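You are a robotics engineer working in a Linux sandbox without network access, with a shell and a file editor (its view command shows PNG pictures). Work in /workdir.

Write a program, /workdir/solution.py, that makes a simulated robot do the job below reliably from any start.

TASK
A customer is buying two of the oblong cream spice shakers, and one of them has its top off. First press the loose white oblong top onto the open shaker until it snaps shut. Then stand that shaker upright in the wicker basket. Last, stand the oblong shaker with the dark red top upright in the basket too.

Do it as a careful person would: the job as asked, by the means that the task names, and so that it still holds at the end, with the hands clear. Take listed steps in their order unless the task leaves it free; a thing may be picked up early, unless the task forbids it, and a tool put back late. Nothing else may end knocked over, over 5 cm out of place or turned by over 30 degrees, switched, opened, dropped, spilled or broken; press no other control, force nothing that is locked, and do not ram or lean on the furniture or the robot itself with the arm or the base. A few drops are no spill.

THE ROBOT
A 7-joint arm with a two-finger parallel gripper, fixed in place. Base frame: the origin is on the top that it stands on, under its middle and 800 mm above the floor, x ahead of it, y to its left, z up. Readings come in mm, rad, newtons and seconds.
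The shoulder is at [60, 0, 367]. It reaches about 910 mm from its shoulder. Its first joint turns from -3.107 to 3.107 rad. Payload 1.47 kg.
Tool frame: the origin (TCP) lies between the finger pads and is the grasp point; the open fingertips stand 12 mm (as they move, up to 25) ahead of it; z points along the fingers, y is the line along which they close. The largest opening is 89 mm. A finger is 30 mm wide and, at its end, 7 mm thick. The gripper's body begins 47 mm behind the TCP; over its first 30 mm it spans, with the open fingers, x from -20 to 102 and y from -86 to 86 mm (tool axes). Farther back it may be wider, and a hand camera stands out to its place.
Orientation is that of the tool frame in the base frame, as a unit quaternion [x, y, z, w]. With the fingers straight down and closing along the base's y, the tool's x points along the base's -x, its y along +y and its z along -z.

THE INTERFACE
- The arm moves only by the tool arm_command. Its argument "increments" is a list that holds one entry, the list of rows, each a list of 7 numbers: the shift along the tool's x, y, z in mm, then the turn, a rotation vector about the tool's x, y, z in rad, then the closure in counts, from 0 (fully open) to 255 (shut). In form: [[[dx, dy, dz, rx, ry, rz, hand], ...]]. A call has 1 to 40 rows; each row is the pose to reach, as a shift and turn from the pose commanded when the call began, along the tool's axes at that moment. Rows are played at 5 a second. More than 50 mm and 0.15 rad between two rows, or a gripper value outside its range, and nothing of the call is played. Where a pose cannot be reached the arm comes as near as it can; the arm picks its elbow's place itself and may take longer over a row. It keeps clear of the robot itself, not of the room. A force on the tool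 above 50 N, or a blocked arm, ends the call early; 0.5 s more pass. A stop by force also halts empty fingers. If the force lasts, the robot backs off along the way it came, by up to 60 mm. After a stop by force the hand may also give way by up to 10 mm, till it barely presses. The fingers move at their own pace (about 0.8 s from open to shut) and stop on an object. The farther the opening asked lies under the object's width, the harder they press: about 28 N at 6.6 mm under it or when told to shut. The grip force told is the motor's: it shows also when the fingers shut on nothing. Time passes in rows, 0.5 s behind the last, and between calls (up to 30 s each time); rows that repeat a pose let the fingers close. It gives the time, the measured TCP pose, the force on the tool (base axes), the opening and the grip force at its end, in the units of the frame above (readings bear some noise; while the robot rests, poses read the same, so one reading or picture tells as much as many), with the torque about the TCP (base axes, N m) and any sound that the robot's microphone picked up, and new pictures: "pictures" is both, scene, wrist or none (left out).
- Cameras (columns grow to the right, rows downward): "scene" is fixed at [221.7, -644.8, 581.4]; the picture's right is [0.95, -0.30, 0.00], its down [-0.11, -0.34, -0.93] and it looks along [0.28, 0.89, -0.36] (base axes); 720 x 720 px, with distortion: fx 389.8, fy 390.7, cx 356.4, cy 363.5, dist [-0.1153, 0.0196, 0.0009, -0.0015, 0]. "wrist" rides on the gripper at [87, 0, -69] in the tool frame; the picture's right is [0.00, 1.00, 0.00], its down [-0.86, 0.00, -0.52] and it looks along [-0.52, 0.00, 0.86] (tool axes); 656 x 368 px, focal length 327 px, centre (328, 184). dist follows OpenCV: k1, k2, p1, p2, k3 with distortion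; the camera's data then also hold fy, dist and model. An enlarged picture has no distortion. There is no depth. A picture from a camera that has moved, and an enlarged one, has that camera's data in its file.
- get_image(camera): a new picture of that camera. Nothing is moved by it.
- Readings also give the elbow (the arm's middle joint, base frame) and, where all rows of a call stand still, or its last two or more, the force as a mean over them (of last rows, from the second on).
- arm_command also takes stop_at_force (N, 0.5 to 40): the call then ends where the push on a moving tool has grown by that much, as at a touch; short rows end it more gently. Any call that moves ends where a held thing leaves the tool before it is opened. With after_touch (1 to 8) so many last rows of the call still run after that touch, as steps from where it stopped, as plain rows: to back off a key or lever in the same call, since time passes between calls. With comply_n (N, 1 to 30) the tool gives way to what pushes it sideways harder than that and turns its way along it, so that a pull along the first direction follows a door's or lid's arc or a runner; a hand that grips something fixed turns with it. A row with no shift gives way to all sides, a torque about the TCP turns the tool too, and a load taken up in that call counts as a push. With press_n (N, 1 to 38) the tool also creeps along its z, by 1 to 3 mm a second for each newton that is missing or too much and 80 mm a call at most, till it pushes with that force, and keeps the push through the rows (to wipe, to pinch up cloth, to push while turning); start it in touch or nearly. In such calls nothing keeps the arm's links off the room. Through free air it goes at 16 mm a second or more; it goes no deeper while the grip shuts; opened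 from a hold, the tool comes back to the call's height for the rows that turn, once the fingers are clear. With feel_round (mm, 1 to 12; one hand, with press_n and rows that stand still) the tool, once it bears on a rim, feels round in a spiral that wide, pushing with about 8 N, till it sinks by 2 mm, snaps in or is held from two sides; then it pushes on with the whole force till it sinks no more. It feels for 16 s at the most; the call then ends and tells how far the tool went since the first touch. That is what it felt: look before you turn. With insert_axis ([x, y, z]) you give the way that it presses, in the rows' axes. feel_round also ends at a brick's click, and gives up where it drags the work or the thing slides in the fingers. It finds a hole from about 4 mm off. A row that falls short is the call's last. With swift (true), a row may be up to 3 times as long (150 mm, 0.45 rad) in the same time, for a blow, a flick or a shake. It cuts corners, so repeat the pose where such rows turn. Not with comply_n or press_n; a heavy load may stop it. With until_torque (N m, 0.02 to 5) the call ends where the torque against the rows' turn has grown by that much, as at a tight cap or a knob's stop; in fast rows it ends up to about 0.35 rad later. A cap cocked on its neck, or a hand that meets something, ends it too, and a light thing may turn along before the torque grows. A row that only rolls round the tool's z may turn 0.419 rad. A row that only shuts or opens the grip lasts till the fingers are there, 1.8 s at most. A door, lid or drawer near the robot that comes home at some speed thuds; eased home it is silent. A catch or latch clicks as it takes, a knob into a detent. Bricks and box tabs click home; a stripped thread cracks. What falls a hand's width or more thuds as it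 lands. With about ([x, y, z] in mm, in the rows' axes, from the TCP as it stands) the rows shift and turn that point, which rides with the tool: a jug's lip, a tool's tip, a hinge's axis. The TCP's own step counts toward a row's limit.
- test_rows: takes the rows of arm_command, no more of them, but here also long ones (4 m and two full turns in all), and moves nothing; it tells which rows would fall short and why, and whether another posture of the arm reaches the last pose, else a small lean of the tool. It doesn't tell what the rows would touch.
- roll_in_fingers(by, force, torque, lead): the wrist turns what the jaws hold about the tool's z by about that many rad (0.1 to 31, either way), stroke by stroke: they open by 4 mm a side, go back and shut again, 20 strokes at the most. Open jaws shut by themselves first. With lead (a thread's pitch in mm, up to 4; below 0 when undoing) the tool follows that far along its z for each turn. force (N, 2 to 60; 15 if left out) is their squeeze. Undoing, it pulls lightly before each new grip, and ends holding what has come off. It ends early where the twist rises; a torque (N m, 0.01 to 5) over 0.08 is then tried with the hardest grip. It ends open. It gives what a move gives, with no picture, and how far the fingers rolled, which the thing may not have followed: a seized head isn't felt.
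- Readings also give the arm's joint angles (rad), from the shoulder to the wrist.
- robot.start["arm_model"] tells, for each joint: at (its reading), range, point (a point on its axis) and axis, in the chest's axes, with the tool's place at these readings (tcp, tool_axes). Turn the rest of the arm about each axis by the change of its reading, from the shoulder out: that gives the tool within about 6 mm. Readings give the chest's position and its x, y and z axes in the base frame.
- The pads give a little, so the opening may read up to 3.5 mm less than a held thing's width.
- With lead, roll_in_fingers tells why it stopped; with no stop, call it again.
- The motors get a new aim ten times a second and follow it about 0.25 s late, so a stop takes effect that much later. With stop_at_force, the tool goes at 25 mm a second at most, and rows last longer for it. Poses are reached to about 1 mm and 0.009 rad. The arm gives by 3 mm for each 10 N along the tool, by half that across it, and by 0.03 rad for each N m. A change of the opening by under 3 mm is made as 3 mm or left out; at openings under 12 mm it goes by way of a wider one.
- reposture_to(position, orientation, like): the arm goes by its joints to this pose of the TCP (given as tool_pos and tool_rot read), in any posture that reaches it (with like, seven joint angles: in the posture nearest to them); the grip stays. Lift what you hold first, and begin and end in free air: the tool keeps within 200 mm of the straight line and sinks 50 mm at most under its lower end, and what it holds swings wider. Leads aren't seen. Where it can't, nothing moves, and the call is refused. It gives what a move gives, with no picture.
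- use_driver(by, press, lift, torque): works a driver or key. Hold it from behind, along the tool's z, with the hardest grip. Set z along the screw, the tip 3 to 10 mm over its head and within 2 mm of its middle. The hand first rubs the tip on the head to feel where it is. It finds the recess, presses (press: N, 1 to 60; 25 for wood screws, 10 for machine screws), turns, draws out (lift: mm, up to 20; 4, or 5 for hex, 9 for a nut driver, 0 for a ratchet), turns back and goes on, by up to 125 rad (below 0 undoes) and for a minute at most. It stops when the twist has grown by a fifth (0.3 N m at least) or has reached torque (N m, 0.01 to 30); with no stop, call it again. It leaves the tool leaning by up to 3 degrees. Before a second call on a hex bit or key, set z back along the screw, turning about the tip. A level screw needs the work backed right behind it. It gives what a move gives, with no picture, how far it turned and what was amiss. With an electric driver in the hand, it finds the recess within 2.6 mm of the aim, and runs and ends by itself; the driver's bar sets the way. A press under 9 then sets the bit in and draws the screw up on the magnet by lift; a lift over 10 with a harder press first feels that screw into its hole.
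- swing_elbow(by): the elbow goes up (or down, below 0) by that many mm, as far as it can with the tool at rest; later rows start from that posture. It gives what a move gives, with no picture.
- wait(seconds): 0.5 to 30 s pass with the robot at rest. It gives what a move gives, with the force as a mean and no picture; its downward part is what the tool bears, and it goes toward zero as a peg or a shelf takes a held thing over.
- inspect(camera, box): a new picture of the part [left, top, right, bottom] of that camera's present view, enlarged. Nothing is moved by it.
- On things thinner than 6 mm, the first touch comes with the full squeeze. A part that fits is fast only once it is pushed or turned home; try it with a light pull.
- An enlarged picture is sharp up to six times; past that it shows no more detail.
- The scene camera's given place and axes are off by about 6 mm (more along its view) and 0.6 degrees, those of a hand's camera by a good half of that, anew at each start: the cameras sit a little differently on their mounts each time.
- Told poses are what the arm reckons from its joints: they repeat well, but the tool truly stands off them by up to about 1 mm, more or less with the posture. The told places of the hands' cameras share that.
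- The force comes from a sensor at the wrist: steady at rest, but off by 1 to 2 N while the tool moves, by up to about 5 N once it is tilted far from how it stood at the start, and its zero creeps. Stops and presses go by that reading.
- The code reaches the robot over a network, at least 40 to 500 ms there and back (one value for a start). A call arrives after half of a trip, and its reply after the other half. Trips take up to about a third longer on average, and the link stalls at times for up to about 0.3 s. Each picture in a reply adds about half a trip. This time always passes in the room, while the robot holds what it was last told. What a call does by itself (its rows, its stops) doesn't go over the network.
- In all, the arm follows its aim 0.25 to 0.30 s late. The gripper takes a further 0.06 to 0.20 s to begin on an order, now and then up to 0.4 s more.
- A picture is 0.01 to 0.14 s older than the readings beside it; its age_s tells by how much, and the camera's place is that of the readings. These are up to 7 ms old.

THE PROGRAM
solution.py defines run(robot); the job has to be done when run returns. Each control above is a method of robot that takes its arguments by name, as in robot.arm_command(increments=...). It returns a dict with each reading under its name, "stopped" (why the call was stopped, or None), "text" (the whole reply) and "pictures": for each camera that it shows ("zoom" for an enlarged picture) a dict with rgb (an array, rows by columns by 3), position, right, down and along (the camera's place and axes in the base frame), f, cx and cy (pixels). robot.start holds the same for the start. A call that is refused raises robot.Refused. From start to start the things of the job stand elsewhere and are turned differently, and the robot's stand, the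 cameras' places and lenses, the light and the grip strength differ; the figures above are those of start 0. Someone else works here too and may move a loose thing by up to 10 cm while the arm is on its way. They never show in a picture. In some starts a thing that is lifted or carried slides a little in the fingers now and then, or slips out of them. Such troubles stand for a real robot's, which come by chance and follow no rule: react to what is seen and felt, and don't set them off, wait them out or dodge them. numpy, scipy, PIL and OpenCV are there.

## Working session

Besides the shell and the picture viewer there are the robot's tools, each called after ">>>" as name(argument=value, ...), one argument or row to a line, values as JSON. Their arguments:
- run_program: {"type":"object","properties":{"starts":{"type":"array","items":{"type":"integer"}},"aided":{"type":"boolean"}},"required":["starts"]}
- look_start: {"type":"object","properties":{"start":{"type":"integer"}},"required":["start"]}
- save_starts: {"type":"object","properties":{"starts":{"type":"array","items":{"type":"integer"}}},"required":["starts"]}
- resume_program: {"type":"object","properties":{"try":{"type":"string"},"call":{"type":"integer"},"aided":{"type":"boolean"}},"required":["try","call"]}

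Start 0 reads:
time: 0.0
tool_pos: [408.8, -237.4, 319.5]
tool_rot: [0.0, 1.0, 0.001, -0.001]
ft_force: [0.0, 0.0, 0.0]
wrist_torque: [0.0, 0.0, 0.0]
gripper_width: 88.9
finger_force: 0.1
joint angles: [-0.752, -0.148, 0.148, 2.222, 0.024, 1.068, 2.524]
elbow: [71.2, -0.1, 664.0]
chest position: [0.1, 0.0, 366.9]
chest axes: [[1.0, -0.0002, 0.0], [0.0002, 1.0, 0.0], [0.0, 0.0, 1.0]]
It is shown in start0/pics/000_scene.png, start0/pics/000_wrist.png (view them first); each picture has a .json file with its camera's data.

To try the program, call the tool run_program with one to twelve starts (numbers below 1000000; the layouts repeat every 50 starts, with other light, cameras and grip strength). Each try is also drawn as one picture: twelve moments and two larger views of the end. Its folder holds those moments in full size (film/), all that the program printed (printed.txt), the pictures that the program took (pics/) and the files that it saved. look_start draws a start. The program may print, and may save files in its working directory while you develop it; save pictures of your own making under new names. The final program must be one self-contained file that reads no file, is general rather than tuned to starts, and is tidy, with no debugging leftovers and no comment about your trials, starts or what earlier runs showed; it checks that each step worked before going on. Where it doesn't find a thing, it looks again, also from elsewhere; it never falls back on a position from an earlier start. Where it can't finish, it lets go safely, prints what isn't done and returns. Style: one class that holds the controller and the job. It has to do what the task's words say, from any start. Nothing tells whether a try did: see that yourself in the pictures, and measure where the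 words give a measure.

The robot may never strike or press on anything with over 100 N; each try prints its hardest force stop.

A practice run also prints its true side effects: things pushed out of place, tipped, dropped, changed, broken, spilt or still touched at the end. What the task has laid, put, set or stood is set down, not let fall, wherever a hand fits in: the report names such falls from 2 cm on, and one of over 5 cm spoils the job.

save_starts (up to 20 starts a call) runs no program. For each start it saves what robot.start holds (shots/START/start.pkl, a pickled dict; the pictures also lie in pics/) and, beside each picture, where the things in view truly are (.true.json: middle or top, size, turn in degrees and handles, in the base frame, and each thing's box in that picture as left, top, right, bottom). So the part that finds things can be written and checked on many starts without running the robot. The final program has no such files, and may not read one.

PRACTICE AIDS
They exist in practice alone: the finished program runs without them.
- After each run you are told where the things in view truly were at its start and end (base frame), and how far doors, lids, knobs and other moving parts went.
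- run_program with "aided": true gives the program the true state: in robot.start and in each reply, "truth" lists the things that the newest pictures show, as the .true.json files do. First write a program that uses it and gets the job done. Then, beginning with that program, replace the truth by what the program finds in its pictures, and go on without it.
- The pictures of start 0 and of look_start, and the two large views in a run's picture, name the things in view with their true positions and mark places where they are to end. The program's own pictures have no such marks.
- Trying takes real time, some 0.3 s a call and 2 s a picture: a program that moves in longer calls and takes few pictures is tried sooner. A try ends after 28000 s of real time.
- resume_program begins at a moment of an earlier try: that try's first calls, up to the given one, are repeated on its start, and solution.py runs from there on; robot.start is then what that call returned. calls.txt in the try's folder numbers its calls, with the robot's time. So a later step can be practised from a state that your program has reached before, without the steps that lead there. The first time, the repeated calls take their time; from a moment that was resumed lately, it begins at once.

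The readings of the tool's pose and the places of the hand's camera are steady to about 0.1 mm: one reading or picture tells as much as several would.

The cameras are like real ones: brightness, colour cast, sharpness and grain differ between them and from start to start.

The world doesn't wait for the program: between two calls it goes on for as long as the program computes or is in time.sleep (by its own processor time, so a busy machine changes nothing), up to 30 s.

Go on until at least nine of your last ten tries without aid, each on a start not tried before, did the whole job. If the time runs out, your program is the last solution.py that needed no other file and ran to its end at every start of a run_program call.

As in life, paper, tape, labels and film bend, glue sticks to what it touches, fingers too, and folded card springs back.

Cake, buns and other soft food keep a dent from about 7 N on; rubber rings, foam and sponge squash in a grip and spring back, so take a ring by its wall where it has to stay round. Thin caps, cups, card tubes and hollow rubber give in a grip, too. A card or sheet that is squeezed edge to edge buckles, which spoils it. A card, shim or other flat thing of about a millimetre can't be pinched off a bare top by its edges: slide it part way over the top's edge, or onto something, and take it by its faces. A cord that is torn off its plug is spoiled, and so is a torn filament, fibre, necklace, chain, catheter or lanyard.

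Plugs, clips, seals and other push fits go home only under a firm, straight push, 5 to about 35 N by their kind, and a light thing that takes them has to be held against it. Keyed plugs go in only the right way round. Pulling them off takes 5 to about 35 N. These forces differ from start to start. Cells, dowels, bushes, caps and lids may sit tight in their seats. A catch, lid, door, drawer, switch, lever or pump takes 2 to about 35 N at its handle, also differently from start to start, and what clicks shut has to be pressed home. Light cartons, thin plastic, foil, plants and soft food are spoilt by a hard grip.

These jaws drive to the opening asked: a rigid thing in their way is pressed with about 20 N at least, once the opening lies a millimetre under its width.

```bash
cd /workdir; ls -laR . | head -50; cat start0/pics/*.json; nproc; python3 -c "import cv2, scipy, numpy; print(cv2.__version__, scipy.__version__, numpy.__version__)"; pip list 2>/dev/null
```

```text
.:
total 16
drwxr-xr-x  4 agent agent 4096 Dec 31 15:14 .
drwxr-xr-x 22 root  root  4096 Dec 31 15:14 ..
drwxr-xr-x  2 agent agent 4096 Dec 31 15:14 pics
drwxr-xr-x  3 agent agent 4096 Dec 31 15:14 start0

./pics:
total 8
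drwxr-xr-x 2 agent agent 4096 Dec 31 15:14 .
drwxr-xr-x 4 agent agent 4096 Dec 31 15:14 ..

./start0:
total 12
drwxr-xr-x 3 agent agent 4096 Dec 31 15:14 .
drwxr-xr-x 4 agent agent 4096 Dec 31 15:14 ..
drwxr-xr-x 2 agent agent 4096 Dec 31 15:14 pics

./start0/pics:
total 1024
drwxr-xr-x 2 agent agent   4096 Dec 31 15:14 .
drwxr-xr-x 3 agent agent   4096 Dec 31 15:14 ..
-rw-r--r-- 1 agent agent    273 Jan  1  1970 000_scene.json
-rw-r--r-- 1 agent agent 721698 Jan  1  1970 000_scene.png
-rw-r--r-- 1 agent agent    193 Jan  1  1970 000_wrist.json
-rw-r--r-- 1 agent agent 304509 Jan  1  1970 000_wrist.png
{"position": [221.7, -644.8, 581.4], "right": [0.9525, -0.3044, 0.0], "down": [-0.1095, -0.3427, -0.933], "along": [0.284, 0.8887, -0.3598], "f": 389.8, "cx": 356.4, "cy": 363.5, "fy": 390.7, "dist": [-0.1153, 0.0196, 0.0009, -0.0015, 0], "model": "radial", "age_s": 0.123}{"position": [321.8, -237.9, 389.2], "right": [0.0004, 1.0, 0.0009], "down": [0.8564, -0.0009, 0.5163], "along": [0.5163, 0.0005, -0.8564], "f": 327.3, "cx": 328.0, "cy": 184.0, "age_s": 0.117}2
4.12.0 1.16.1 2.3.5
```

View /workdir/start0/pics/000_scene.png

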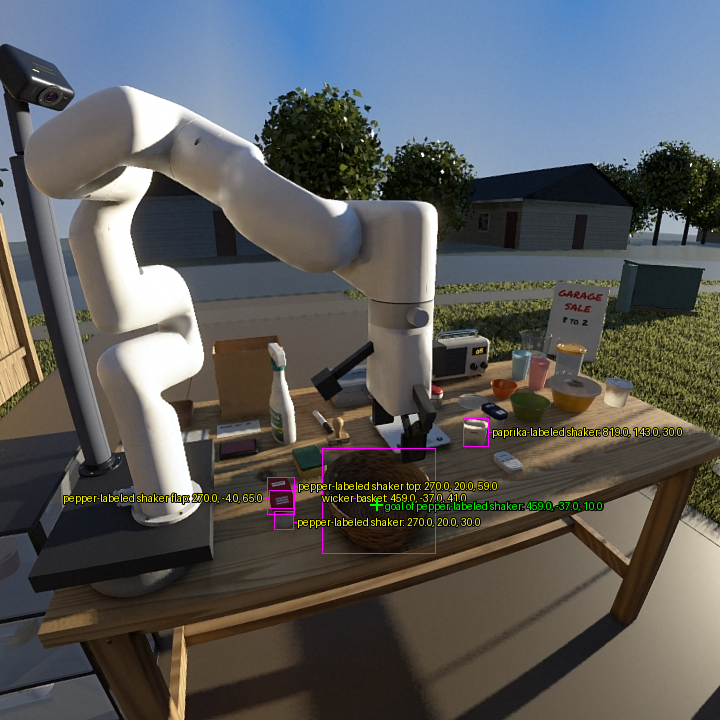

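View /workdir/start0/pics/000_wrist.png

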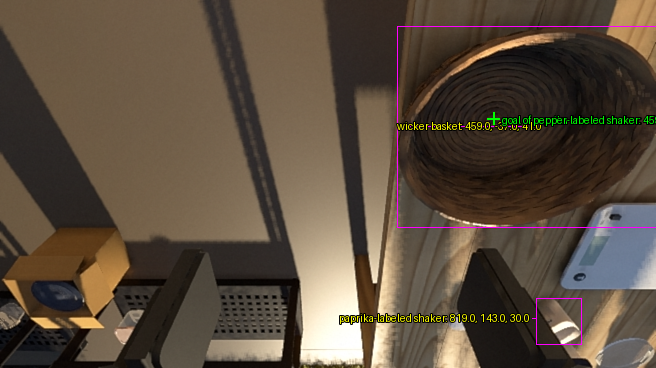

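>>> save_starts(
  starts=[0,1,2,3,4,5,6,7,8,9,10,11,12,13,14,15,16,17,18,19],
)

```text
shots/0: start.pkl, pics/000_scene.true.json, pics/000_wrist.true.json
shots/1: start.pkl, pics/000_scene.true.json, pics/000_wrist.true.json
shots/2: start.pkl, pics/000_scene.true.json, pics/000_wrist.true.json
shots/3: start.pkl, pics/000_scene.true.json, pics/000_wrist.true.json
shots/4: start.pkl, pics/000_scene.true.json, pics/000_wrist.true.json
shots/5: start.pkl, pics/000_scene.true.json, pics/000_wrist.true.json
shots/6: start.pkl, pics/000_scene.true.json, pics/000_wrist.true.json
shots/7: start.pkl, pics/000_scene.true.json, pics/000_wrist.true.json
shots/8: start.pkl, pics/000_scene.true.json, pics/000_wrist.true.json
shots/9: start.pkl, pics/000_scene.true.json, pics/000_wrist.true.json
shots/10: start.pkl, pics/000_scene.true.json, pics/000_wrist.true.json
shots/11: start.pkl, pics/000_scene.true.json, pics/000_wrist.true.json
shots/12: start.pkl, pics/000_scene.true.json, pics/000_wrist.true.json
shots/13: start.pkl, pics/000_scene.true.json, pics/000_wrist.true.json
shots/14: start.pkl, pics/000_scene.true.json, pics/000_wrist.true.json
shots/15: start.pkl, pics/000_scene.true.json, pics/000_wrist.true.json
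shots/16: start.pkl, pics/000_scene.true.json, pics/000_wrist.true.json
shots/17: start.pkl, pics/000_scene.true.json, pics/000_wrist.true.json
shots/18: start.pkl, pics/000_scene.true.json, pics/000_wrist.true.json
shots/19: start.pkl, pics/000_scene.true.json, pics/000_wrist.true.json
```

>>> look_start(
  start=1,
)

```text
time: 0.0
tool_pos: [491.3, 34.0, 329.4]
tool_rot: [0.0, 1.0, 0.0, 0.0]
ft_force: [0.0, 0.0, 0.0]
wrist_torque: [0.0, 0.0, 0.0]
gripper_width: 88.7
finger_force: 0.1
joint angles: [1.717, -0.897, -1.26, 2.1, -0.846, 1.463, -2.396]
elbow: [140.9, -209.1, 562.0]
chest position: [-0.1, -0.1, 367.0]
chest axes: [[1.0, -0.0002, 0.0], [0.0002, 1.0, 0.0], [0.0, 0.0, 1.0]]
pictures: runs/002_start1/pics/000_scene.png, runs/002_start1/pics/000_wrist.png
```

```bash
cd /workdir; cat shots/0/pics/*.true.json; echo; cat shots/1/pics/*.true.json; python3 -c "
import pickle
d=pickle.load(open('shots/0/start.pkl','rb'))
for k,v in d.items():
    if k=='pictures':
        for c,p in v.items(): print(c,{a:(b if a!='rgb' else b.shape) for a,b in p.items()})
    else: print(k,v)
"
```

```text
{"time_s": 0.0, "things": [{"name": "paprika-labeled shaker", "centre": [819.0, 143.0, 30.0], "size": [64.0, 39.0, 60.0], "yaw": -41.0, "tilt": 0, "foot_top_z": [0.0, 60.0], "box": [463, 418, 488, 446]}, {"name": "wicker basket", "centre": [459.0, -37.0, 41.0], "size": [262.0, 213.0, 82.0], "yaw": 90.0, "tilt": 0, "foot_top_z": [0.0, 82.0], "box": [322, 448, 435, 553]}, {"name": "pepper-labeled shaker", "centre": [270.0, 20.0, 30.0], "size": [82.0, 39.0, 60.0], "yaw": -90.0, "tilt": 0, "foot_top_z": [0.0, 60.0], "box": [274, 511, 293, 529]}, {"name": "pepper-labeled shaker flap", "centre": [270.0, -4.0, 65.0], "handles": [[270.0, -28.0, 65.0]], "moves": "turns", "axis": [-1.0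, 0.0, 0.0], "pivot": [270.0, 19.0, 66.0], "now": -0.0, "shut_open": [0.0, 120.0], "box": [269, 490, 293, 508]}, {"name": "pepper-labeled shaker top", "centre": [270.0, 20.0, 59.0], "size": [100.0, 47.0, 15.0], "yaw": -90.0, "tilt": 0, "foot_top_z": [51.0, 66.0], "box": [267, 477, 294, 514]}]}{"time_s": 0.0, "things": [{"name": "paprika-labeled shaker", "centre": [819.0, 143.0, 30.0], "size": [64.0, 39.0, 60.0], "yaw": -41.0, "tilt": 0, "foot_top_z": [0.0, 60.0], "box": [536, 298, 581, 344]}, {"name": "wicker basket", "centre": [459.0, -37.0, 41.0], "size": [262.0, 213.0, 82.0], "yaw": 90.0, "tilt": 0, "foot_top_z": [0.0, 82.0], "box": [397, 26, 656, 227]}, {"name": "pepper-labeled shaker", "centre": [270.0, 20.0, 30.0], "size": [82.0, 39.0, 60.0], "yaw": -90.0, "tilt": 0, "foot_top_z": [0.0, 60.0]}, {"name": "pepper-labeled shaker flap", "centre": [270.0, -4.0, 65.0], "handles": [[270.0, -28.0, 65.0]], "moves": "turns", "axis": [-1.0, 0.0, 0.0], "pivot": [270.0, 19.0, 66.0], "now": -0.0, "shut_open": [0.0, 120.0]}, {"name": "pepper-labeled shaker top", "centre": [270.0, 20.0, 59.0], "size": [100.0, 47.0, 15.0], "yaw": -90.0, "tilt": 0, "foot_top_z": [51.0, 66.0]}]}
{"time_s": 0.0, "things": [{"name": "paprika-labeled shaker", "centre": [876.0, -88.0, 30.0], "size": [64.0, 39.0, 60.0], "yaw": 89.0, "tilt": 0, "foot_top_z": [0.0, 60.0], "box": [351, 261, 373, 290]}, {"name": "wicker basket", "centre": [476.0, -172.0, 41.0], "size": [262.0, 213.0, 82.0], "yaw": 171.0, "tilt": 0, "foot_top_z": [0.0, 82.0], "box": [192, 321, 306, 415]}, {"name": "pepper-labeled shaker", "centre": [220.0, -130.0, 30.0], "size": [82.0, 39.0, 60.0], "yaw": -90.0, "tilt": 0, "foot_top_z": [0.0, 60.0], "box": [149, 411, 167, 442]}, {"name": "scale power switch", "centre": [548.0, 14.0, 22.0], "handles":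 [[548.0, 14.0, 22.0]], "moves": "slides", "axis": [1.0, 0.0, 0.0], "now": 0.0, "shut_open": [0.0, 8.0]}, {"name": "rubber stamp", "centre": [410.0, 120.0, 39.0], "size": [62.0, 32.0, 78.0], "yaw": 0.0, "tilt": 0, "foot_top_z": [0.0, 78.0], "handles": [[410.0, 120.0, 61.0]], "box": [169, 300, 196, 328]}, {"name": "coin", "centre": [450.0, 10.0, 1.0], "size": [24.0, 24.0, 2.0], "yaw": -90.0, "tilt": 0, "foot_top_z": [0.0, 2.0], "box": [211, 333, 220, 341]}, {"name": "coin", "centre": [405.0, 10.0, 1.0], "size": [24.0, 24.0, 2.0], "yaw": -20.0, "tilt": 0, "foot_top_z": [0.0, 2.0], "box": [195, 342, 205, 350]}, {"name": "kitchen scale", "centre": [615.0, 100.0, 9.0], "size": [170.0, 220.0, 18.0], "yaw": 0.0, "tilt": 0, "foot_top_z": [0.0, 18.0], "box": [210, 254, 294, 322]}, {"name": "kitchen scale tare button", "centre": [670.0, 14.0, 19.0], "handles": [[670.0, 14.0, 21.0]], "moves": "slides", "axis": [0.0, 0.0, -1.0], "now": -0.0, "shut_open": [0.0, 2.0]}, {"name": "spray bottle", "centre": [270.0, 200.0, 135.0], "size": [111.0, 58.0, 270.0], "yaw": -80.0, "tilt": 0, "foot_top_z": [0.0, 270.0], "box": [53, 239, 145, 342]}, {"name": "sponge", "centre": [310.0, 30.0, 16.0], "corners": [[344.0, -12.0, 3.0], [336.0, 77.0, 3.0], [276.0, 72.0, 17.0], [284.0, -17.0, 29.0]], "top_z": 32.0, "box": [141, 337, 182, 378]}, {"name": "marker cap", "centre": [399.0, 189.0, 10.0], "size": [21.0, 18.0, 46.0], "yaw": 8.0, "tilt": 90, "foot_top_z": [-1.0, 22.0], "box": [163, 299, 175, 313]}, {"name": "marker pen", "centre": [392.0, 240.0, 9.0], "size": [18.0, 18.0, 121.0], "yaw": 8.0, "tilt": 90, "foot_top_z": [-1.0, 19.0], "box": [149, 284, 169, 303]}, {"name": "cash box key", "centre": [580.0, 307.0, 37.0], "handles": [[580.0, 292.0, 33.0]], "moves": "turns", "axis": [0.0, 1.0, 0.0], "pivot":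 [580.0, 316.0, 33.0], "now": 0.0, "shut_open": [0.0, 90.0]}, {"name": "pepper-labeled shaker top", "centre": [220.0, -130.0, 59.0], "size": [100.0, 47.0, 15.0], "yaw": -90.0, "tilt": 0, "foot_top_z": [51.0, 66.0], "box": [126, 397, 160, 439]}, {"name": "pepper-labeled shaker flap", "centre": [220.0, -154.0, 65.0], "handles": [[220.0, -178.0, 65.0]], "moves": "turns", "axis": [-1.0, 0.0, 0.0], "pivot": [220.0, -131.0, 66.0], "now": -0.0, "shut_open": [0.0, 120.0], "box": [132, 410, 157, 436]}]}{"time_s": 0.0, "things": [{"name": "paprika-labeled shaker", "centre": [876.0, -88.0, 30.0], "size": [64.0, 39.0, 60.0], "yaw": 89.0, "tilt": 0, "foot_top_z": [0.0, 60.0], "box": [237, 289, 280, 333]}, {"name": "wicker basket", "centre": [476.0, -172.0, 41.0], "size": [262.0, 213.0, 82.0], "yaw": 171.0, "tilt": 0, "foot_top_z": [0.0, 82.0], "box": [0, 0, 233, 192]}, {"name": "pepper-labeled shaker", "centre": [220.0, -130.0, 30.0], "size": [82.0, 39.0, 60.0], "yaw": -90.0, "tilt": 0, "foot_top_z": [0.0, 60.0]}, {"name": "scale power switch", "centre": [548.0, 14.0, 22.0], "handles": [[548.0, 14.0, 22.0]], "moves": "slides", "axis": [1.0, 0.0, 0.0], "now": 0.0, "shut_open": [0.0, 8.0], "box": [310, 121, 321, 128]}, {"name": "rubber stamp", "centre": [410.0, 120.0, 39.0], "size": [62.0, 32.0, 78.0], "yaw": 0.0, "tilt": 0, "foot_top_z": [0.0, 78.0], "handles": [[410.0, 120.0, 61.0]], "box": [399, 0, 446, 25]}, {"name": "coin", "centre": [450.0, 10.0, 1.0], "size": [24.0, 24.0, 2.0], "yaw": -90.0, "tilt": 0, "foot_top_z": [0.0, 2.0], "box": [299, 20, 321, 45]}, {"name": "coin", "centre": [405.0, 10.0, 1.0], "size": [24.0, 24.0, 2.0], "yaw": -20.0, "tilt": 0, "foot_top_z": [0.0, 2.0]}, {"name": "kitchen scale", "centre": [615.0, 100.0, 9.0], "size": [170.0, 220.0, 18.0], "yaw": 0.0, "tilt":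 0, "foot_top_z": [0.0, 18.0], "box": [296, 107, 477, 223]}, {"name": "kitchen scale tare button", "centre": [670.0, 14.0, 19.0], "handles": [[670.0, 14.0, 21.0]], "moves": "slides", "axis": [0.0, 0.0, -1.0], "now": -0.0, "shut_open": [0.0, 2.0], "box": [311, 201, 324, 212]}, {"name": "spray bottle", "centre": [270.0, 200.0, 135.0], "size": [111.0, 58.0, 270.0], "yaw": -80.0, "tilt": 0, "foot_top_z": [0.0, 270.0]}, {"name": "sponge", "centre": [310.0, 30.0, 16.0], "corners": [[344.0, -12.0, 3.0], [336.0, 77.0, 3.0], [276.0, 72.0, 17.0], [284.0, -17.0, 29.0]], "top_z": 32.0}, {"name": "marker cap", "centre": [399.0, 189.0, 10.0], "size": [21.0, 18.0, 46.0], "yaw": 8.0, "tilt": 90, "foot_top_z": [-1.0, 22.0]}, {"name": "marker pen", "centre": [392.0, 240.0, 9.0], "size": [18.0, 18.0, 121.0], "yaw": 8.0, "tilt": 90, "foot_top_z": [-1.0, 19.0]}, {"name": "cash box key", "centre": [580.0, 307.0, 37.0], "handles": [[580.0, 292.0, 33.0]], "moves": "turns", "axis": [0.0, 1.0, 0.0], "pivot": [580.0, 316.0, 33.0], "now": 0.0, "shut_open": [0.0, 90.0], "box": [531, 147, 563, 157]}, {"name": "pepper-labeled shaker top", "centre": [220.0, -130.0, 59.0], "size": [100.0, 47.0, 15.0], "yaw": -90.0, "tilt": 0, "foot_top_z": [51.0, 66.0]}, {"name": "pepper-labeled shaker flap", "centre": [220.0, -154.0, 65.0], "handles": [[220.0, -178.0, 65.0]], "moves": "turns", "axis": [-1.0, 0.0, 0.0], "pivot": [220.0, -131.0, 66.0], "now": -0.0, "shut_open": [0.0, 120.0]}]}stopped None
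text time: 0.0
tool_pos: [408.8, -237.4, 319.5]
tool_rot: [0.0, 1.0, 0.001, -0.001]
ft_force: [0.0, 0.0, 0.0]
wrist_torque: [0.0, 0.0, 0.0]
gripper_width: 88.9
finger_force: 0.1
joint angles: [-0.752, -0.148, 0.148, 2.222, 0.024, 1.068, 2.524]
elbow: [71.2, -0.1, 664.0]
chest position: [0.1, 0.0, 366.9]
chest axes: [[1.0, -0.0002, 0.0], [0.0002, 1.0, 0.0], [0.0, 0.0, 1.0]]
time 0.0
tool_pos [408.8, -237.4, 319.5]
tool_rot [0.0, 1.0, 0.001, -0.001]
ft_force [0.0, 0.0, 0.0]
wrist_torque [0.0, 0.0, 0.0]
gripper_width 88.9
finger_force 0.1
joint angles [-0.752, -0.148, 0.148, 2.222, 0.024, 1.068, 2.524]
elbow [71.2, -0.1, 664.0]
chest position [0.1, 0.0, 366.9]
chest axes [[1.0, -0.0002, 0.0], [0.0002, 1.0, 0.0], [0.0, 0.0, 1.0]]
scene {'position': array([ 221.7, -644.8,  581.4]), 'right': array([ 0.9525, -0.3044,  0.    ]), 'down': array([-0.1095, -0.3427, -0.933 ]), 'along': array([ 0.284 ,  0.8887, -0.3598]), 'f': 389.8, 'cx': 356.4, 'cy': 363.5, 'fy': 390.7, 'dist': array([-0.1153,  0.0196,  0.0009, -0.0015,  0.    ]), 'model': 'radial', 'age_s': 0.123, 'rgb': (720, 720, 3)}
wrist {'position': array([ 321.8, -237.9,  389.2]), 'right': array([4.e-04, 1.e+00, 9.e-04]), 'down': array([ 0.8564, -0.0009,  0.5163]), 'along': array([ 5.163e-01,  5.000e-04, -8.564e-01]), 'f': 327.3, 'cx': 328.0, 'cy': 184.0, 'age_s': 0.117, 'rgb': (368, 656, 3)}
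arm_model {'at': [-0.75171, -0.14818, 0.148, 2.22233, 0.02478, 1.06779, 2.52462], 'range': [[-3.05433, 3.05433], [-2.02458, 2.05949], [-3.05433, 3.05433], [-0.05236, 3.15905], [-3.05433, 3.05433], [-1.65806, 3.10669], [-3.05433, 3.05433]], 'point': [[60.0, 0.0, 0.0], [60.0, 0.0, 0.0], [28.4, 29.5, 289.8], [71.2, 0.1, 297.5], [347.3, -193.5, 199.7], [347.3, -193.5, 199.7], [409.1, -237.4, 102.5]], 'axis': [[0.0, 0.0, 1.0], [0.6829, 0.7305, 0.0], [-0.1079, 0.1008, 0.989], [0.5689, 0.8221, -0.0218], [0.7137, -0.5067, -0.4837], [0.5789, 0.8154, 0.0], [-0.0015, 0.001, -1.0]], 'slides': [False, False, False, False, False, False, False], 'tcp': [408.9, -237.3, -47.3], 'tool_axes': [[-1.0, 0.0003, 0.0015], [0.0003, 1.0, 0.001], [-0.0015, 0.001, -1.0]]}
```

View /workdir/runs/002_start1/pics/000_scene.png

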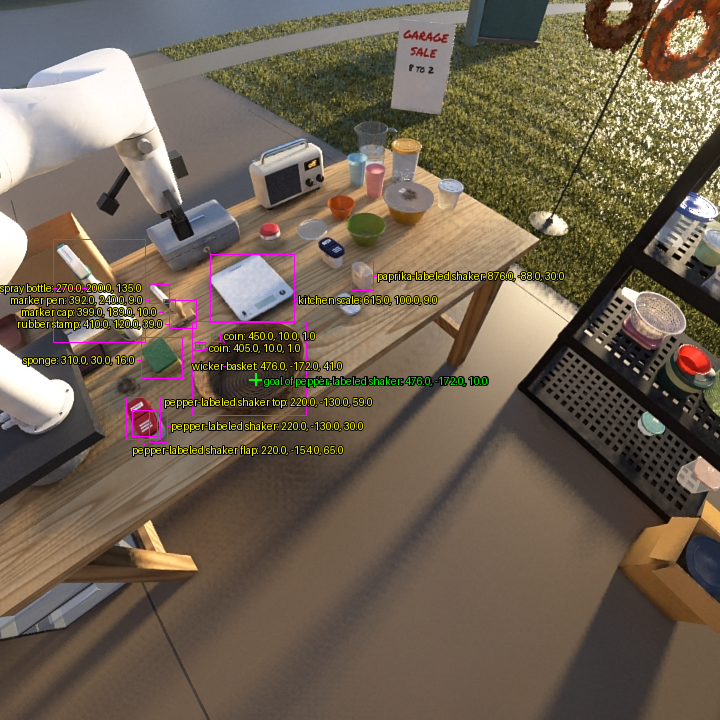

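View /workdir/runs/002_start1/pics/000_wrist.png

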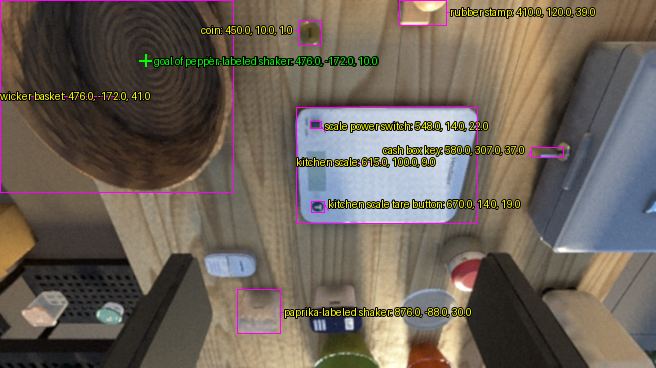

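>>> save_starts(
  starts=[20,21,22,23,24,25,26,27,28,29,30,31,32,33,34,35,36,37,38,39],
)

```text
shots/20: start.pkl, pics/000_scene.true.json, pics/000_wrist.true.json
shots/21: start.pkl, pics/000_scene.true.json, pics/000_wrist.true.json
shots/22: start.pkl, pics/000_scene.true.json, pics/000_wrist.true.json
shots/23: start.pkl, pics/000_scene.true.json, pics/000_wrist.true.json
shots/24: start.pkl, pics/000_scene.true.json, pics/000_wrist.true.json
shots/25: start.pkl, pics/000_scene.true.json, pics/000_wrist.true.json
shots/26: start.pkl, pics/000_scene.true.json, pics/000_wrist.true.json
shots/27: start.pkl, pics/000_scene.true.json, pics/000_wrist.true.json
shots/28: start.pkl, pics/000_scene.true.json, pics/000_wrist.true.json
shots/29: start.pkl, pics/000_scene.true.json, pics/000_wrist.true.json
shots/30: start.pkl, pics/000_scene.true.json, pics/000_wrist.true.json
shots/31: start.pkl, pics/000_scene.true.json, pics/000_wrist.true.json
shots/32: start.pkl, pics/000_scene.true.json, pics/000_wrist.true.json
shots/33: start.pkl, pics/000_scene.true.json, pics/000_wrist.true.json
shots/34: start.pkl, pics/000_scene.true.json, pics/000_wrist.true.json
shots/35: start.pkl, pics/000_scene.true.json, pics/000_wrist.true.json
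shots/36: start.pkl, pics/000_scene.true.json, pics/000_wrist.true.json
shots/37: start.pkl, pics/000_scene.true.json, pics/000_wrist.true.json
shots/38: start.pkl, pics/000_scene.true.json, pics/000_wrist.true.json
shots/39: start.pkl, pics/000_scene.true.json, pics/000_wrist.true.json
```

```bash
cd /workdir; cat > survey.py <<'E'
import pickle, json, numpy as np, collections
names=collections.Counter()
for s in range(40):
    d=pickle.load(open(f'shots/{s}/start.pkl','rb'))
    T={}
    for c in ('scene','wrist'):
        for t in json.load(open(f'shots/{s}/pics/000_{c}.true.json'))['things']:
            T[t['name']]=t
    names.update(T.keys())
    def f(n):
        t=T.get(n)
        return '-' if t is None else f"{t['centre']} {t.get('yaw')} {t.get('size')}"
    p=d['pictures']['scene']
    print(s,'tcp',d['tool_pos'],d['tool_rot'],'cam',p['position'],p['f'],p['rgb'].shape,p.get('model'), d['pictures']['wrist']['f'], 'chest', d['chest position'])
    print('    ',f('paprika-labeled shaker'),'|',f('pepper-labeled shaker'),'|',f('wicker basket'))
    print('    ',d['joint angles'])
print(names)
E
python3 survey.py
```

```text
0 tcp [408.8, -237.4, 319.5] [0.0, 1.0, 0.001, -0.001] cam [ 221.7 -644.8  581.4] 389.8 (720, 720, 3) radial 327.3 chest [0.1, 0.0, 366.9]
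     [819.0, 143.0, 30.0] -41.0 [64.0, 39.0, 60.0] | [270.0, 20.0, 30.0] -90.0 [82.0, 39.0, 60.0] | [459.0, -37.0, 41.0] 90.0 [262.0, 213.0, 82.0]
     [-0.752, -0.148, 0.148, 2.222, 0.024, 1.068, 2.524]
1 tcp [491.3, 34.0, 329.4] [0.0, 1.0, 0.0, 0.0] cam [ 402.  -647.6  738.6] 346.4 (720, 720, 3) radial 327.3 chest [-0.1, -0.1, 367.0]
     [876.0, -88.0, 30.0] 89.0 [64.0, 39.0, 60.0] | [220.0, -130.0, 30.0] -90.0 [82.0, 39.0, 60.0] | [476.0, -172.0, 41.0] 171.0 [262.0, 213.0, 82.0]
     [1.717, -0.897, -1.26, 2.1, -0.846, 1.463, -2.396]
2 tcp [447.1, 121.4, 336.0] [-0.001, 1.0, -0.001, 0.001] cam [401.9 495.4 580.6] 387.6 (720, 720, 3) radial 327.3 chest [-0.1, 0.0, 367.0]
     [743.0, -3.0, 30.0] 135.0 [64.0, 39.0, 60.0] | [270.0, 20.0, 30.0] -90.0 [82.0, 39.0, 60.0] | [499.0, -27.0, 41.0] 16.0 [262.0, 213.0, 82.0]
     [1.656, -0.634, -1.131, 2.21, -0.593, 1.288, -2.344]
3 tcp [438.4, 93.0, 361.9] [0.0, 1.0, 0.0, 0.0] cam [400.4 497.1 738.6] 346.8 (720, 720, 3) radial 327.3 chest [0.1, -0.2, 366.9]
     [758.0, 29.0, 30.0] 76.0 [64.0, 39.0, 60.0] | [270.0, 20.0, 30.0] -90.0 [82.0, 39.0, 60.0] | [506.0, -42.0, 41.0] 21.0 [262.0, 213.0, 82.0]
     [1.564, -0.712, -1.04, 2.196, -0.609, 1.395, -2.367]
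4 tcp [459.1, -58.7, 398.9] [0.0, 1.0, 0.0, 0.0] cam [  52.7 -495.2  581.5] 377.9 (720, 720, 3) radial 327.3 chest [-0.1, -0.1, 366.8]
     [803.0, -84.0, 30.0] 67.0 [64.0, 39.0, 60.0] | [270.0, 20.0, 30.0] -90.0 [82.0, 39.0, 60.0] | [500.0, 0.0, 41.0] 0.0 [262.0, 213.0, 82.0]
     [-1.641, -0.812, 1.065, 2.047, 0.686, 1.566, 2.391]
5 tcp [317.2, -217.0, 331.2] [-0.001, 1.0, 0.0, -0.001] cam [ 52.8 497.1 739.4] 368.6 (720, 720, 3) radial 327.3 chest [0.2, 0.1, 367.0]
     [836.0, 182.0, 30.0] 50.0 [64.0, 39.0, 60.0] | [270.0, 20.0, 30.0] -90.0 [82.0, 39.0, 60.0] | [455.0, -14.0, 41.0] -9.0 [262.0, 213.0, 82.0]
     [-0.799, -0.459, 0.089, 2.466, 0.042, 1.134, 2.403]
6 tcp [397.1, 224.0, 350.0] [0.0, 1.0, 0.0, 0.0] cam [  53.6 -646.6  580.5] 439.2 (720, 720, 3) radial 327.3 chest [0.0, -0.0, 366.9]
     [798.0, 131.0, 30.0] -60.0 [64.0, 39.0, 60.0] | [270.0, 20.0, 30.0] -90.0 [82.0, 39.0, 60.0] | [476.0, -31.0, 41.0] 179.0 [262.0, 213.0, 82.0]
     [0.927, -0.243, -0.312, 2.215, -0.08, 1.159, -2.487]
7 tcp [379.5, 97.2, 342.4] [0.0, 1.0, 0.0, 0.0] cam [  52.6 -645.6  580.7] 407.0 (720, 720, 3) radial 327.3 chest [0.1, -0.0, 367.0]
     [907.0, -152.0, 30.0] -99.0 [64.0, 39.0, 60.0] | [220.0, -130.0, 30.0] -90.0 [82.0, 39.0, 60.0] | [570.0, -195.0, 41.0] 101.0 [262.0, 213.0, 82.0]
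     [1.136, -0.644, -0.696, 2.428, -0.415, 1.264, -2.463]
8 tcp [254.8, -271.1, 317.5] [0.0, 1.0, 0.0, 0.0] cam [ 399.9 -644.5  581.5] 356.8 (720, 720, 3) radial 327.3 chest [-0.0, -0.1, 367.3]
     [672.0, -71.0, 30.0] -167.0 [64.0, 39.0, 60.0] | [270.0, 20.0, 30.0] -90.0 [82.0, 39.0, 60.0] | [510.0, -51.0, 41.0] 89.0 [262.0, 213.0, 82.0]
     [-1.061, -0.457, 0.103, 2.505, 0.052, 1.094, 2.15]
9 tcp [391.0, 21.1, 354.5] [-0.001, 1.0, -0.001, 0.001] cam [ 221.6 -645.8  579.8] 370.3 (720, 720, 3) radial 327.3 chest [0.2, 0.0, 367.2]
     [770.0, -130.0, 30.0] -165.0 [64.0, 39.0, 60.0] | [270.0, 20.0, 30.0] -90.0 [82.0, 39.0, 60.0] | [500.0, 0.0, 41.0] 0.0 [262.0, 213.0, 82.0]
     [1.216, -0.864, -0.864, 2.381, -0.625, 1.44, -2.484]
10 tcp [387.7, 367.0, 396.3] [0.0, 1.0, 0.0, 0.0] cam [ 401.5 -495.6  740. ] 402.2 (720, 720, 3) radial 327.3 chest [0.0, 0.1, 367.1]
     [682.0, 27.0, 30.0] 58.0 [64.0, 39.0, 60.0] | [270.0, 20.0, 30.0] -90.0 [82.0, 39.0, 60.0] | [461.0, -10.0, 41.0] 5.0 [262.0, 213.0, 82.0]
     [0.717, 0.044, 0.127, 1.791, -0.005, 1.307, -2.295]
11 tcp [409.7, 261.0, 397.3] [0.0, 1.0, 0.0, 0.0] cam [ 221.  -645.1  580.5] 365.8 (720, 720, 3) radial 327.3 chest [-0.0, 0.0, 367.0]
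     [823.0, -102.0, 30.0] -66.0 [64.0, 39.0, 60.0] | [270.0, 20.0, 30.0] -90.0 [82.0, 39.0, 60.0] | [547.0, -36.0, 41.0] -99.0 [262.0, 213.0, 82.0]
     [0.59, -0.145, 0.049, 1.997, 0.007, 1.29, -2.506]
12 tcp [363.3, -131.7, 388.0] [0.0, 1.0, 0.0, 0.0] cam [ 53.2 646.8 739.9] 432.7 (720, 720, 3) radial 327.3 chest [-0.0, -0.0, 367.0]
     [858.0, -92.0, 30.0] 52.0 [64.0, 39.0, 60.0] | [270.0, 20.0, 30.0] -90.0 [82.0, 39.0, 60.0] | [431.0, -34.0, 41.0] -95.0 [262.0, 213.0, 82.0]
     [-0.543, -0.511, 0.108, 2.339, 0.054, 1.311, 2.679]
13 tcp [470.4, -116.9, 392.7] [0.0, 1.0, 0.0, 0.0] cam [ 54.3 497.8 580.3] 359.6 (720, 720, 3) radial 327.3 chest [-0.0, -0.0, 366.9]
     [803.0, 156.0, 30.0] -122.0 [64.0, 39.0, 60.0] | [270.0, 20.0, 30.0] -90.0 [82.0, 39.0, 60.0] | [568.0, -7.0, 41.0] 9.0 [262.0, 213.0, 82.0]
     [-0.97, -0.222, 0.628, 2.039, 0.136, 1.286, 2.749]
14 tcp [460.9, 42.8, 393.4] [0.001, 1.0, 0.0, 0.001] cam [ 221.7 -644.8  581.3] 367.8 (720, 720, 3) radial 327.3 chest [0.0, 0.0, 367.0]
     [785.0, -119.0, 30.0] -70.0 [64.0, 39.0, 60.0] | [270.0, 20.0, 30.0] -90.0 [82.0, 39.0, 60.0] | [500.0, 0.0, 41.0] 0.0 [262.0, 213.0, 82.0]
     [1.562, -0.77, -1.066, 2.068, -0.656, 1.522, -2.457]
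15 tcp [456.5, 276.7, 319.9] [0.002, 1.0, 0.0, -0.001] cam [  53.  -645.7  580.9] 363.7 (720, 720, 3) radial 327.3 chest [0.2, -0.0, 366.9]
     [882.0, -112.0, 30.0] -171.0 [64.0, 39.0, 60.0] | [220.0, -130.0, 30.0] -90.0 [82.0, 39.0, 60.0] | [449.0, -190.0, 41.0] 4.0 [262.0, 213.0, 82.0]
     [0.396, 0.056, 0.216, 1.998, -0.012, 1.091, -2.52]
16 tcp [463.3, -12.4, 300.1] [0.0, 1.0, 0.0, 0.001] cam [  53.3 -497.3  579.5] 365.3 (720, 720, 3) radial 327.3 chest [-0.1, 0.3, 366.9]
     [716.0, -98.0, 30.0] 91.0 [64.0, 39.0, 60.0] | [270.0, 20.0, 30.0] -90.0 [82.0, 39.0, 60.0] | [500.0, 0.0, 41.0] 0.0 [262.0, 213.0, 82.0]
     [1.52, 1.045, -1.92, 2.241, 0.955, 1.491, 2.351]
17 tcp [500.9, -1.4, 326.4] [0.0, 1.0, 0.0, 0.0] cam [ 52.  495.4 740.5] 424.6 (720, 720, 3) radial 327.3 chest [0.0, 0.0, 367.1]
     [759.0, -74.0, 30.0] -124.0 [64.0, 39.0, 60.0] | [270.0, 20.0, 30.0] -90.0 [82.0, 39.0, 60.0] | [500.0, 0.0, 41.0] 0.0 [262.0, 213.0, 82.0]
     [-1.552, 0.709, 1.824, 2.096, -0.705, 1.328, -2.59]
18 tcp [353.9, -208.8, 328.7] [0.0, 1.0, 0.0, -0.001] cam [ 53.4 645.5 582. ] 416.0 (720, 720, 3) radial 327.3 chest [0.2, 0.0, 366.9]
     [894.0, -77.0, 30.0] -63.0 [64.0, 39.0, 60.0] | [270.0, 20.0, 30.0] -90.0 [82.0, 39.0, 60.0] | [486.0, -17.0, 41.0] 179.0 [262.0, 213.0, 82.0]
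     [-0.916, -0.382, 0.271, 2.4, 0.112, 1.114, 2.428]
19 tcp [461.7, -34.8, 299.0] [0.0, 1.0, 0.0, 0.0] cam [ 223.4 -646.6  580.2] 357.3 (720, 720, 3) radial 327.3 chest [0.0, -0.0, 367.0]
     [742.0, -29.0, 30.0] -130.0 [64.0, 39.0, 60.0] | [270.0, 20.0, 30.0] -90.0 [82.0, 39.0, 60.0] | [503.0, -55.0, 41.0] -169.0 [262.0, 213.0, 82.0]
     [1.464, 1.047, -1.918, 2.243, 0.956, 1.491, 2.295]
20 tcp [442.4, -22.8, 368.3] [0.001, 1.0, 0.001, 0.0] cam [ 401.1 -496.3  739.2] 426.7 (720, 720, 3) radial 327.3 chest [0.1, 0.1, 367.1]
     [660.0, -45.0, 30.0] 76.0 [64.0, 39.0, 60.0] | [270.0, 20.0, 30.0] -90.0 [82.0, 39.0, 60.0] | [487.0, -42.0, 41.0] 78.0 [262.0, 213.0, 82.0]
     [1.358, -0.86, -1.04, 2.187, -0.714, 1.506, -2.564]
21 tcp [446.9, -121.0, 363.7] [0.0, 1.0, 0.0, 0.0] cam [  51.  -497.   738.6] 332.1 (720, 720, 3) radial 327.3 chest [-0.1, -0.1, 366.9]
     [678.0, -123.0, 30.0] -139.0 [64.0, 39.0, 60.0] | [270.0, 20.0, 30.0] -90.0 [82.0, 39.0, 60.0] | [459.0, -26.0, 41.0] -95.0 [262.0, 213.0, 82.0]
     [-1.789, -0.817, 1.119, 2.129, 0.719, 1.478, 2.225]
22 tcp [443.8, -133.3, 296.8] [-0.001, 1.0, -0.002, 0.0] cam [222.3 496.9 739.1] 429.2 (720, 720, 3) radial 327.3 chest [0.0, 0.3, 367.0]
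     [860.0, -107.0, 30.0] 26.0 [64.0, 39.0, 60.0] | [270.0, 20.0, 30.0] -90.0 [82.0, 39.0, 60.0] | [580.0, -36.0, 41.0] -109.0 [262.0, 213.0, 82.0]
     [-1.864, -0.892, 1.25, 2.253, 0.853, 1.361, 2.128]
23 tcp [468.7, -205.2, 358.8] [0.0, 1.0, 0.0, 0.001] cam [222.  497.2 738.9] 331.7 (720, 720, 3) radial 327.3 chest [0.0, -0.0, 367.0]
     [712.0, -17.0, 30.0] -28.0 [64.0, 39.0, 60.0] | [270.0, 20.0, 30.0] -90.0 [82.0, 39.0, 60.0] | [468.0, -39.0, 41.0] 21.0 [262.0, 213.0, 82.0]
     [-0.609, -0.061, 0.141, 2.018, 0.009, 1.183, 2.669]
24 tcp [409.9, -156.0, 394.2] [0.0, 1.0, 0.0, 0.0] cam [ 222.8 -646.1  580.2] 381.6 (720, 720, 3) radial 327.3 chest [-0.1, 0.1, 367.2]
     [827.0, 239.0, 30.0] -151.0 [64.0, 39.0, 60.0] | [270.0, 20.0, 30.0] -90.0 [82.0, 39.0, 60.0] | [594.0, -47.0, 41.0] 166.0 [262.0, 213.0, 82.0]
     [-0.771, -0.342, 0.304, 2.175, 0.105, 1.295, 2.628]
25 tcp [456.7, -75.4, 380.9] [-0.001, 1.0, 0.0, -0.001] cam [ 53.6 646.8 740.2] 380.7 (720, 720, 3) radial 327.3 chest [-0.1, -0.1, 366.9]
     [757.0, -40.0, 30.0] -68.0 [64.0, 39.0, 60.0] | [270.0, 20.0, 30.0] -90.0 [82.0, 39.0, 60.0] | [501.0, -41.0, 41.0] 178.0 [262.0, 213.0, 82.0]
     [-1.684, -0.827, 1.091, 2.091, 0.71, 1.529, 2.337]
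26 tcp [361.9, -288.5, 395.6] [-0.001, 1.0, -0.001, 0.0] cam [ 53.2 645.2 582.3] 345.5 (720, 720, 3) radial 327.3 chest [-0.2, 0.0, 366.9]
     [835.0, -84.0, 30.0] 48.0 [64.0, 39.0, 60.0] | [270.0, 20.0, 30.0] -90.0 [82.0, 39.0, 60.0] | [490.0, -34.0, 41.0] 171.0 [262.0, 213.0, 82.0]
     [-0.728, -0.208, -0.03, 2.065, -0.009, 1.285, 2.384]
27 tcp [469.9, 254.1, 298.4] [0.0, 1.0, 0.0, 0.0] cam [ 222.1 -645.9  579.9] 344.7 (720, 720, 3) radial 327.3 chest [0.0, 0.1, 367.0]
     [833.0, -99.0, 30.0] 150.0 [64.0, 39.0, 60.0] | [270.0, 20.0, 30.0] -90.0 [82.0, 39.0, 60.0] | [576.0, -44.0, 41.0] -161.0 [262.0, 213.0, 82.0]
     [0.229, 0.073, 0.333, 2.044, -0.028, 1.028, -2.566]
28 tcp [461.4, 33.2, 383.8] [0.001, 1.0, 0.0, 0.0] cam [ 402.2 -646.6  739.3] 341.4 (720, 720, 3) radial 327.3 chest [0.1, -0.1, 366.9]
     [772.0, -80.0, 30.0] 108.0 [64.0, 39.0, 60.0] | [270.0, 20.0, 30.0] -90.0 [82.0, 39.0, 60.0] | [534.0, -51.0, 41.0] -162.0 [262.0, 213.0, 82.0]
     [1.546, -0.791, -1.08, 2.093, -0.677, 1.51, -2.466]
29 tcp [424.5, -226.5, 393.3] [0.0, 1.0, 0.0, 0.0] cam [ 222.9 -645.8  580.7] 391.8 (720, 720, 3) radial 327.3 chest [-0.0, -0.2, 367.0]
     [878.0, -97.0, 30.0] -25.0 [64.0, 39.0, 60.0] | [270.0, 20.0, 30.0] -90.0 [82.0, 39.0, 60.0] | [477.0, 1.0, 41.0] -178.0 [262.0, 213.0, 82.0]
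     [-0.869, -0.175, 0.288, 2.03, 0.052, 1.279, 2.541]
30 tcp [485.5, 5.0, 301.5] [0.0, 1.0, 0.003, 0.0] cam [  53.  -495.9  580.7] 356.5 (720, 720, 3) radial 327.3 chest [-0.0, 0.1, 366.8]
     [747.0, 482.0, 30.0] 98.0 [64.0, 39.0, 60.0] | [247.0, 64.0, 30.0] -45.0 [82.0, 39.0, 60.0] | [469.0, 209.0, 41.0] 136.0 [262.0, 213.0, 82.0]
     [-1.583, 0.754, 1.833, 2.192, -0.754, 1.283, -2.541]
31 tcp [444.7, -17.0, 317.7] [0.001, 1.0, 0.0, 0.0] cam [222.9 645.7 580.8] 365.5 (720, 720, 3) radial 327.3 chest [0.0, -0.0, 367.0]
     [738.0, 89.0, 30.0] -103.0 [64.0, 39.0, 60.0] | [270.0, 20.0, 30.0] -90.0 [82.0, 39.0, 60.0] | [500.0, 0.0, 41.0] 0.0 [262.0, 213.0, 82.0]
     [-1.693, 0.983, 1.998, 2.276, -0.864, 1.473, -2.463]
32 tcp [458.4, -64.1, 321.4] [0.0, 1.0, 0.001, 0.0] cam [ 52.8 645.6 581. ] 391.6 (720, 720, 3) radial 327.3 chest [0.1, -0.1, 366.9]
     [828.0, 193.0, 30.0] -45.0 [64.0, 39.0, 60.0] | [270.0, 20.0, 30.0] -90.0 [82.0, 39.0, 60.0] | [474.0, -20.0, 41.0] 7.0 [262.0, 213.0, 82.0]
     [-1.695, -0.923, 1.189, 2.213, 0.843, 1.449, 2.293]
33 tcp [472.1, 231.9, 296.9] [0.001, 1.0, 0.0, 0.001] cam [ 52.  645.1 581.1] 419.3 (720, 720, 3) radial 327.3 chest [-0.1, -0.1, 366.9]
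     [676.0, 45.0, 30.0] 96.0 [64.0, 39.0, 60.0] | [270.0, 20.0, 30.0] -90.0 [82.0, 39.0, 60.0] | [482.0, -58.0, 41.0] 4.0 [262.0, 213.0, 82.0]
     [0.155, 0.044, 0.363, 2.084, -0.019, 1.016, -2.613]
34 tcp [448.2, -115.7, 352.6] [0.001, 1.0, 0.001, 0.0] cam [ 223.2 -497.   739.8] 429.5 (720, 720, 3) radial 327.3 chest [-0.1, 0.0, 367.1]
     [738.0, -119.0, 30.0] -72.0 [64.0, 39.0, 60.0] | [270.0, 20.0, 30.0] -90.0 [82.0, 39.0, 60.0] | [501.0, -62.0, 41.0] -3.0 [262.0, 213.0, 82.0]
     [-1.808, -0.871, 1.138, 2.149, 0.771, 1.487, 2.203]
35 tcp [503.1, -3.7, 330.4] [0.0, 1.0, -0.002, 0.0] cam [ 52.2 645.8 580.2] 423.3 (720, 720, 3) radial 327.3 chest [0.0, 0.1, 367.0]
     [881.0, -109.0, 30.0] 62.0 [64.0, 39.0, 60.0] | [270.0, 20.0, 30.0] -90.0 [82.0, 39.0, 60.0] | [500.0, 0.0, 41.0] 0.0 [262.0, 213.0, 82.0]
     [-1.548, 0.705, 1.824, 2.082, -0.703, 1.339, -2.601]
36 tcp [445.7, 292.9, 341.6] [0.001, 1.0, 0.0, 0.0] cam [ 220.5 -645.4  580. ] 332.8 (720, 720, 3) radial 327.3 chest [0.1, -0.0, 367.0]
     [784.0, -88.0, 30.0] -139.0 [64.0, 39.0, 60.0] | [270.0, 20.0, 30.0] -90.0 [82.0, 39.0, 60.0] | [500.0, 0.0, 41.0] 0.0 [262.0, 213.0, 82.0]
     [0.531, 0.04, 0.12, 1.951, -0.007, 1.15, -2.487]
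37 tcp [368.8, 360.6, 316.5] [0.0, 1.0, 0.0, 0.0] cam [ 399.6 -645.   740.5] 414.0 (720, 720, 3) radial 327.3 chest [-0.0, 0.1, 367.0]
     [686.0, 0.0, 30.0] -172.0 [64.0, 39.0, 60.0] | [270.0, 20.0, 30.0] -90.0 [82.0, 39.0, 60.0] | [476.0, -28.0, 41.0] 168.0 [262.0, 213.0, 82.0]
     [0.763, 0.03, 0.101, 2.039, -0.003, 1.075, -2.278]
38 tcp [482.7, 90.9, 323.5] [0.0, 1.0, 0.0, 0.001] cam [ 401.8 -645.9  739.8] 432.4 (720, 720, 3) radial 327.3 chest [0.0, 0.1, 366.8]
     [711.0, -85.0, 30.0] -111.0 [64.0, 39.0, 60.0] | [270.0, 20.0, 30.0] -90.0 [82.0, 39.0, 60.0] | [501.0, -26.0, 41.0] -18.0 [262.0, 213.0, 82.0]
     [1.71, -0.607, -1.283, 2.145, -0.613, 1.255, -2.442]
39 tcp [312.4, 248.7, 306.1] [0.001, 1.0, 0.0, 0.0] cam [220.9 645.4 580. ] 412.0 (720, 720, 3) radial 327.3 chest [-0.1, -0.0, 367.1]
     [659.0, -35.0, 30.0] 173.0 [64.0, 39.0, 60.0] | [270.0, 20.0, 30.0] -90.0 [82.0, 39.0, 60.0] | [447.0, -34.0, 41.0] 2.0 [262.0, 213.0, 82.0]
     [0.705, -0.368, 0.068, 2.468, 0.03, 1.04, -2.388]
Counter({'paprika-labeled shaker': 40, 'wicker basket': 40, 'pepper-labeled shaker': 40, 'pepper-labeled shaker top': 35, 'pepper-labeled shaker flap': 34, 'coin': 26, 'rubber stamp': 24, 'sponge': 24, 'scale power switch': 22, 'spray bottle': 18, 'marker cap': 14, 'kitchen scale': 13, 'marker pen': 13, 'spray bottle trigger': 12, 'kitchen scale tare button': 11, 'cash box key': 7, 'ink pad': 6, 'paper bag': 5, 'cash box lid': 5, 'price card': 3, 'cash box': 1, 'dial': 1})
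```

```bash
cd /workdir; mkdir -p view; cat > sheet.py <<'E'
import pickle, json, numpy as np, cv2, sys
def load(s):
    d=pickle.load(open(f'shots/{s}/start.pkl','rb'))
    T={}
    for c in ('wrist','scene'):
        for t in json.load(open(f'shots/{s}/pics/000_{c}.true.json'))['things']:
            T[t['name']]=t
    return d,T
def proj(p,P):
    P=np.atleast_2d(np.array(P,float))-p['position']
    x=P@p['right']/(P@p['along']); y=P@p['down']/(P@p['along'])
    if 'dist' in p:
        k1,k2,p1,p2,k3=p['dist']; r=x*x+y*y; g=1+k1*r+k2*r*r+k3*r**3
        x,y=x*g+2*p1*x*y+p2*(r+2*x*x), y*g+p1*(r+2*y*y)+2*p2*x*y
    return np.stack([p['cx']+p['f']*x,p['cy']+p.get('fy',p['f'])*y],1)
if __name__=='__main__':
    for k in range(4):
        ims=[]
        for s in range(k*10,k*10+10):
            d,T=load(s); p=d['pictures']['scene']
            c=proj(p,(np.array(T['paprika-labeled shaker']['centre'])+T['wicker basket']['centre'])/2)[0]
            im=cv2.getRectSubPix(p['rgb'],(320,200),tuple(c))
            im=cv2.resize(im,None,fx=2,fy=2,interpolation=cv2.INTER_CUBIC)
            cv2.putText(im,str(s),(5,25),0,1,(255,255,0),2)
            ims.append(im)
        ims+= [ims[0]*0]*2
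        cv2.imwrite(f'view/sheet{k}.png',np.vstack([np.hstack(ims[i:i+3]) for i in range(0,12,3)])[...,::-1])
E
python3 sheet.py
```

```text
(no output)
```

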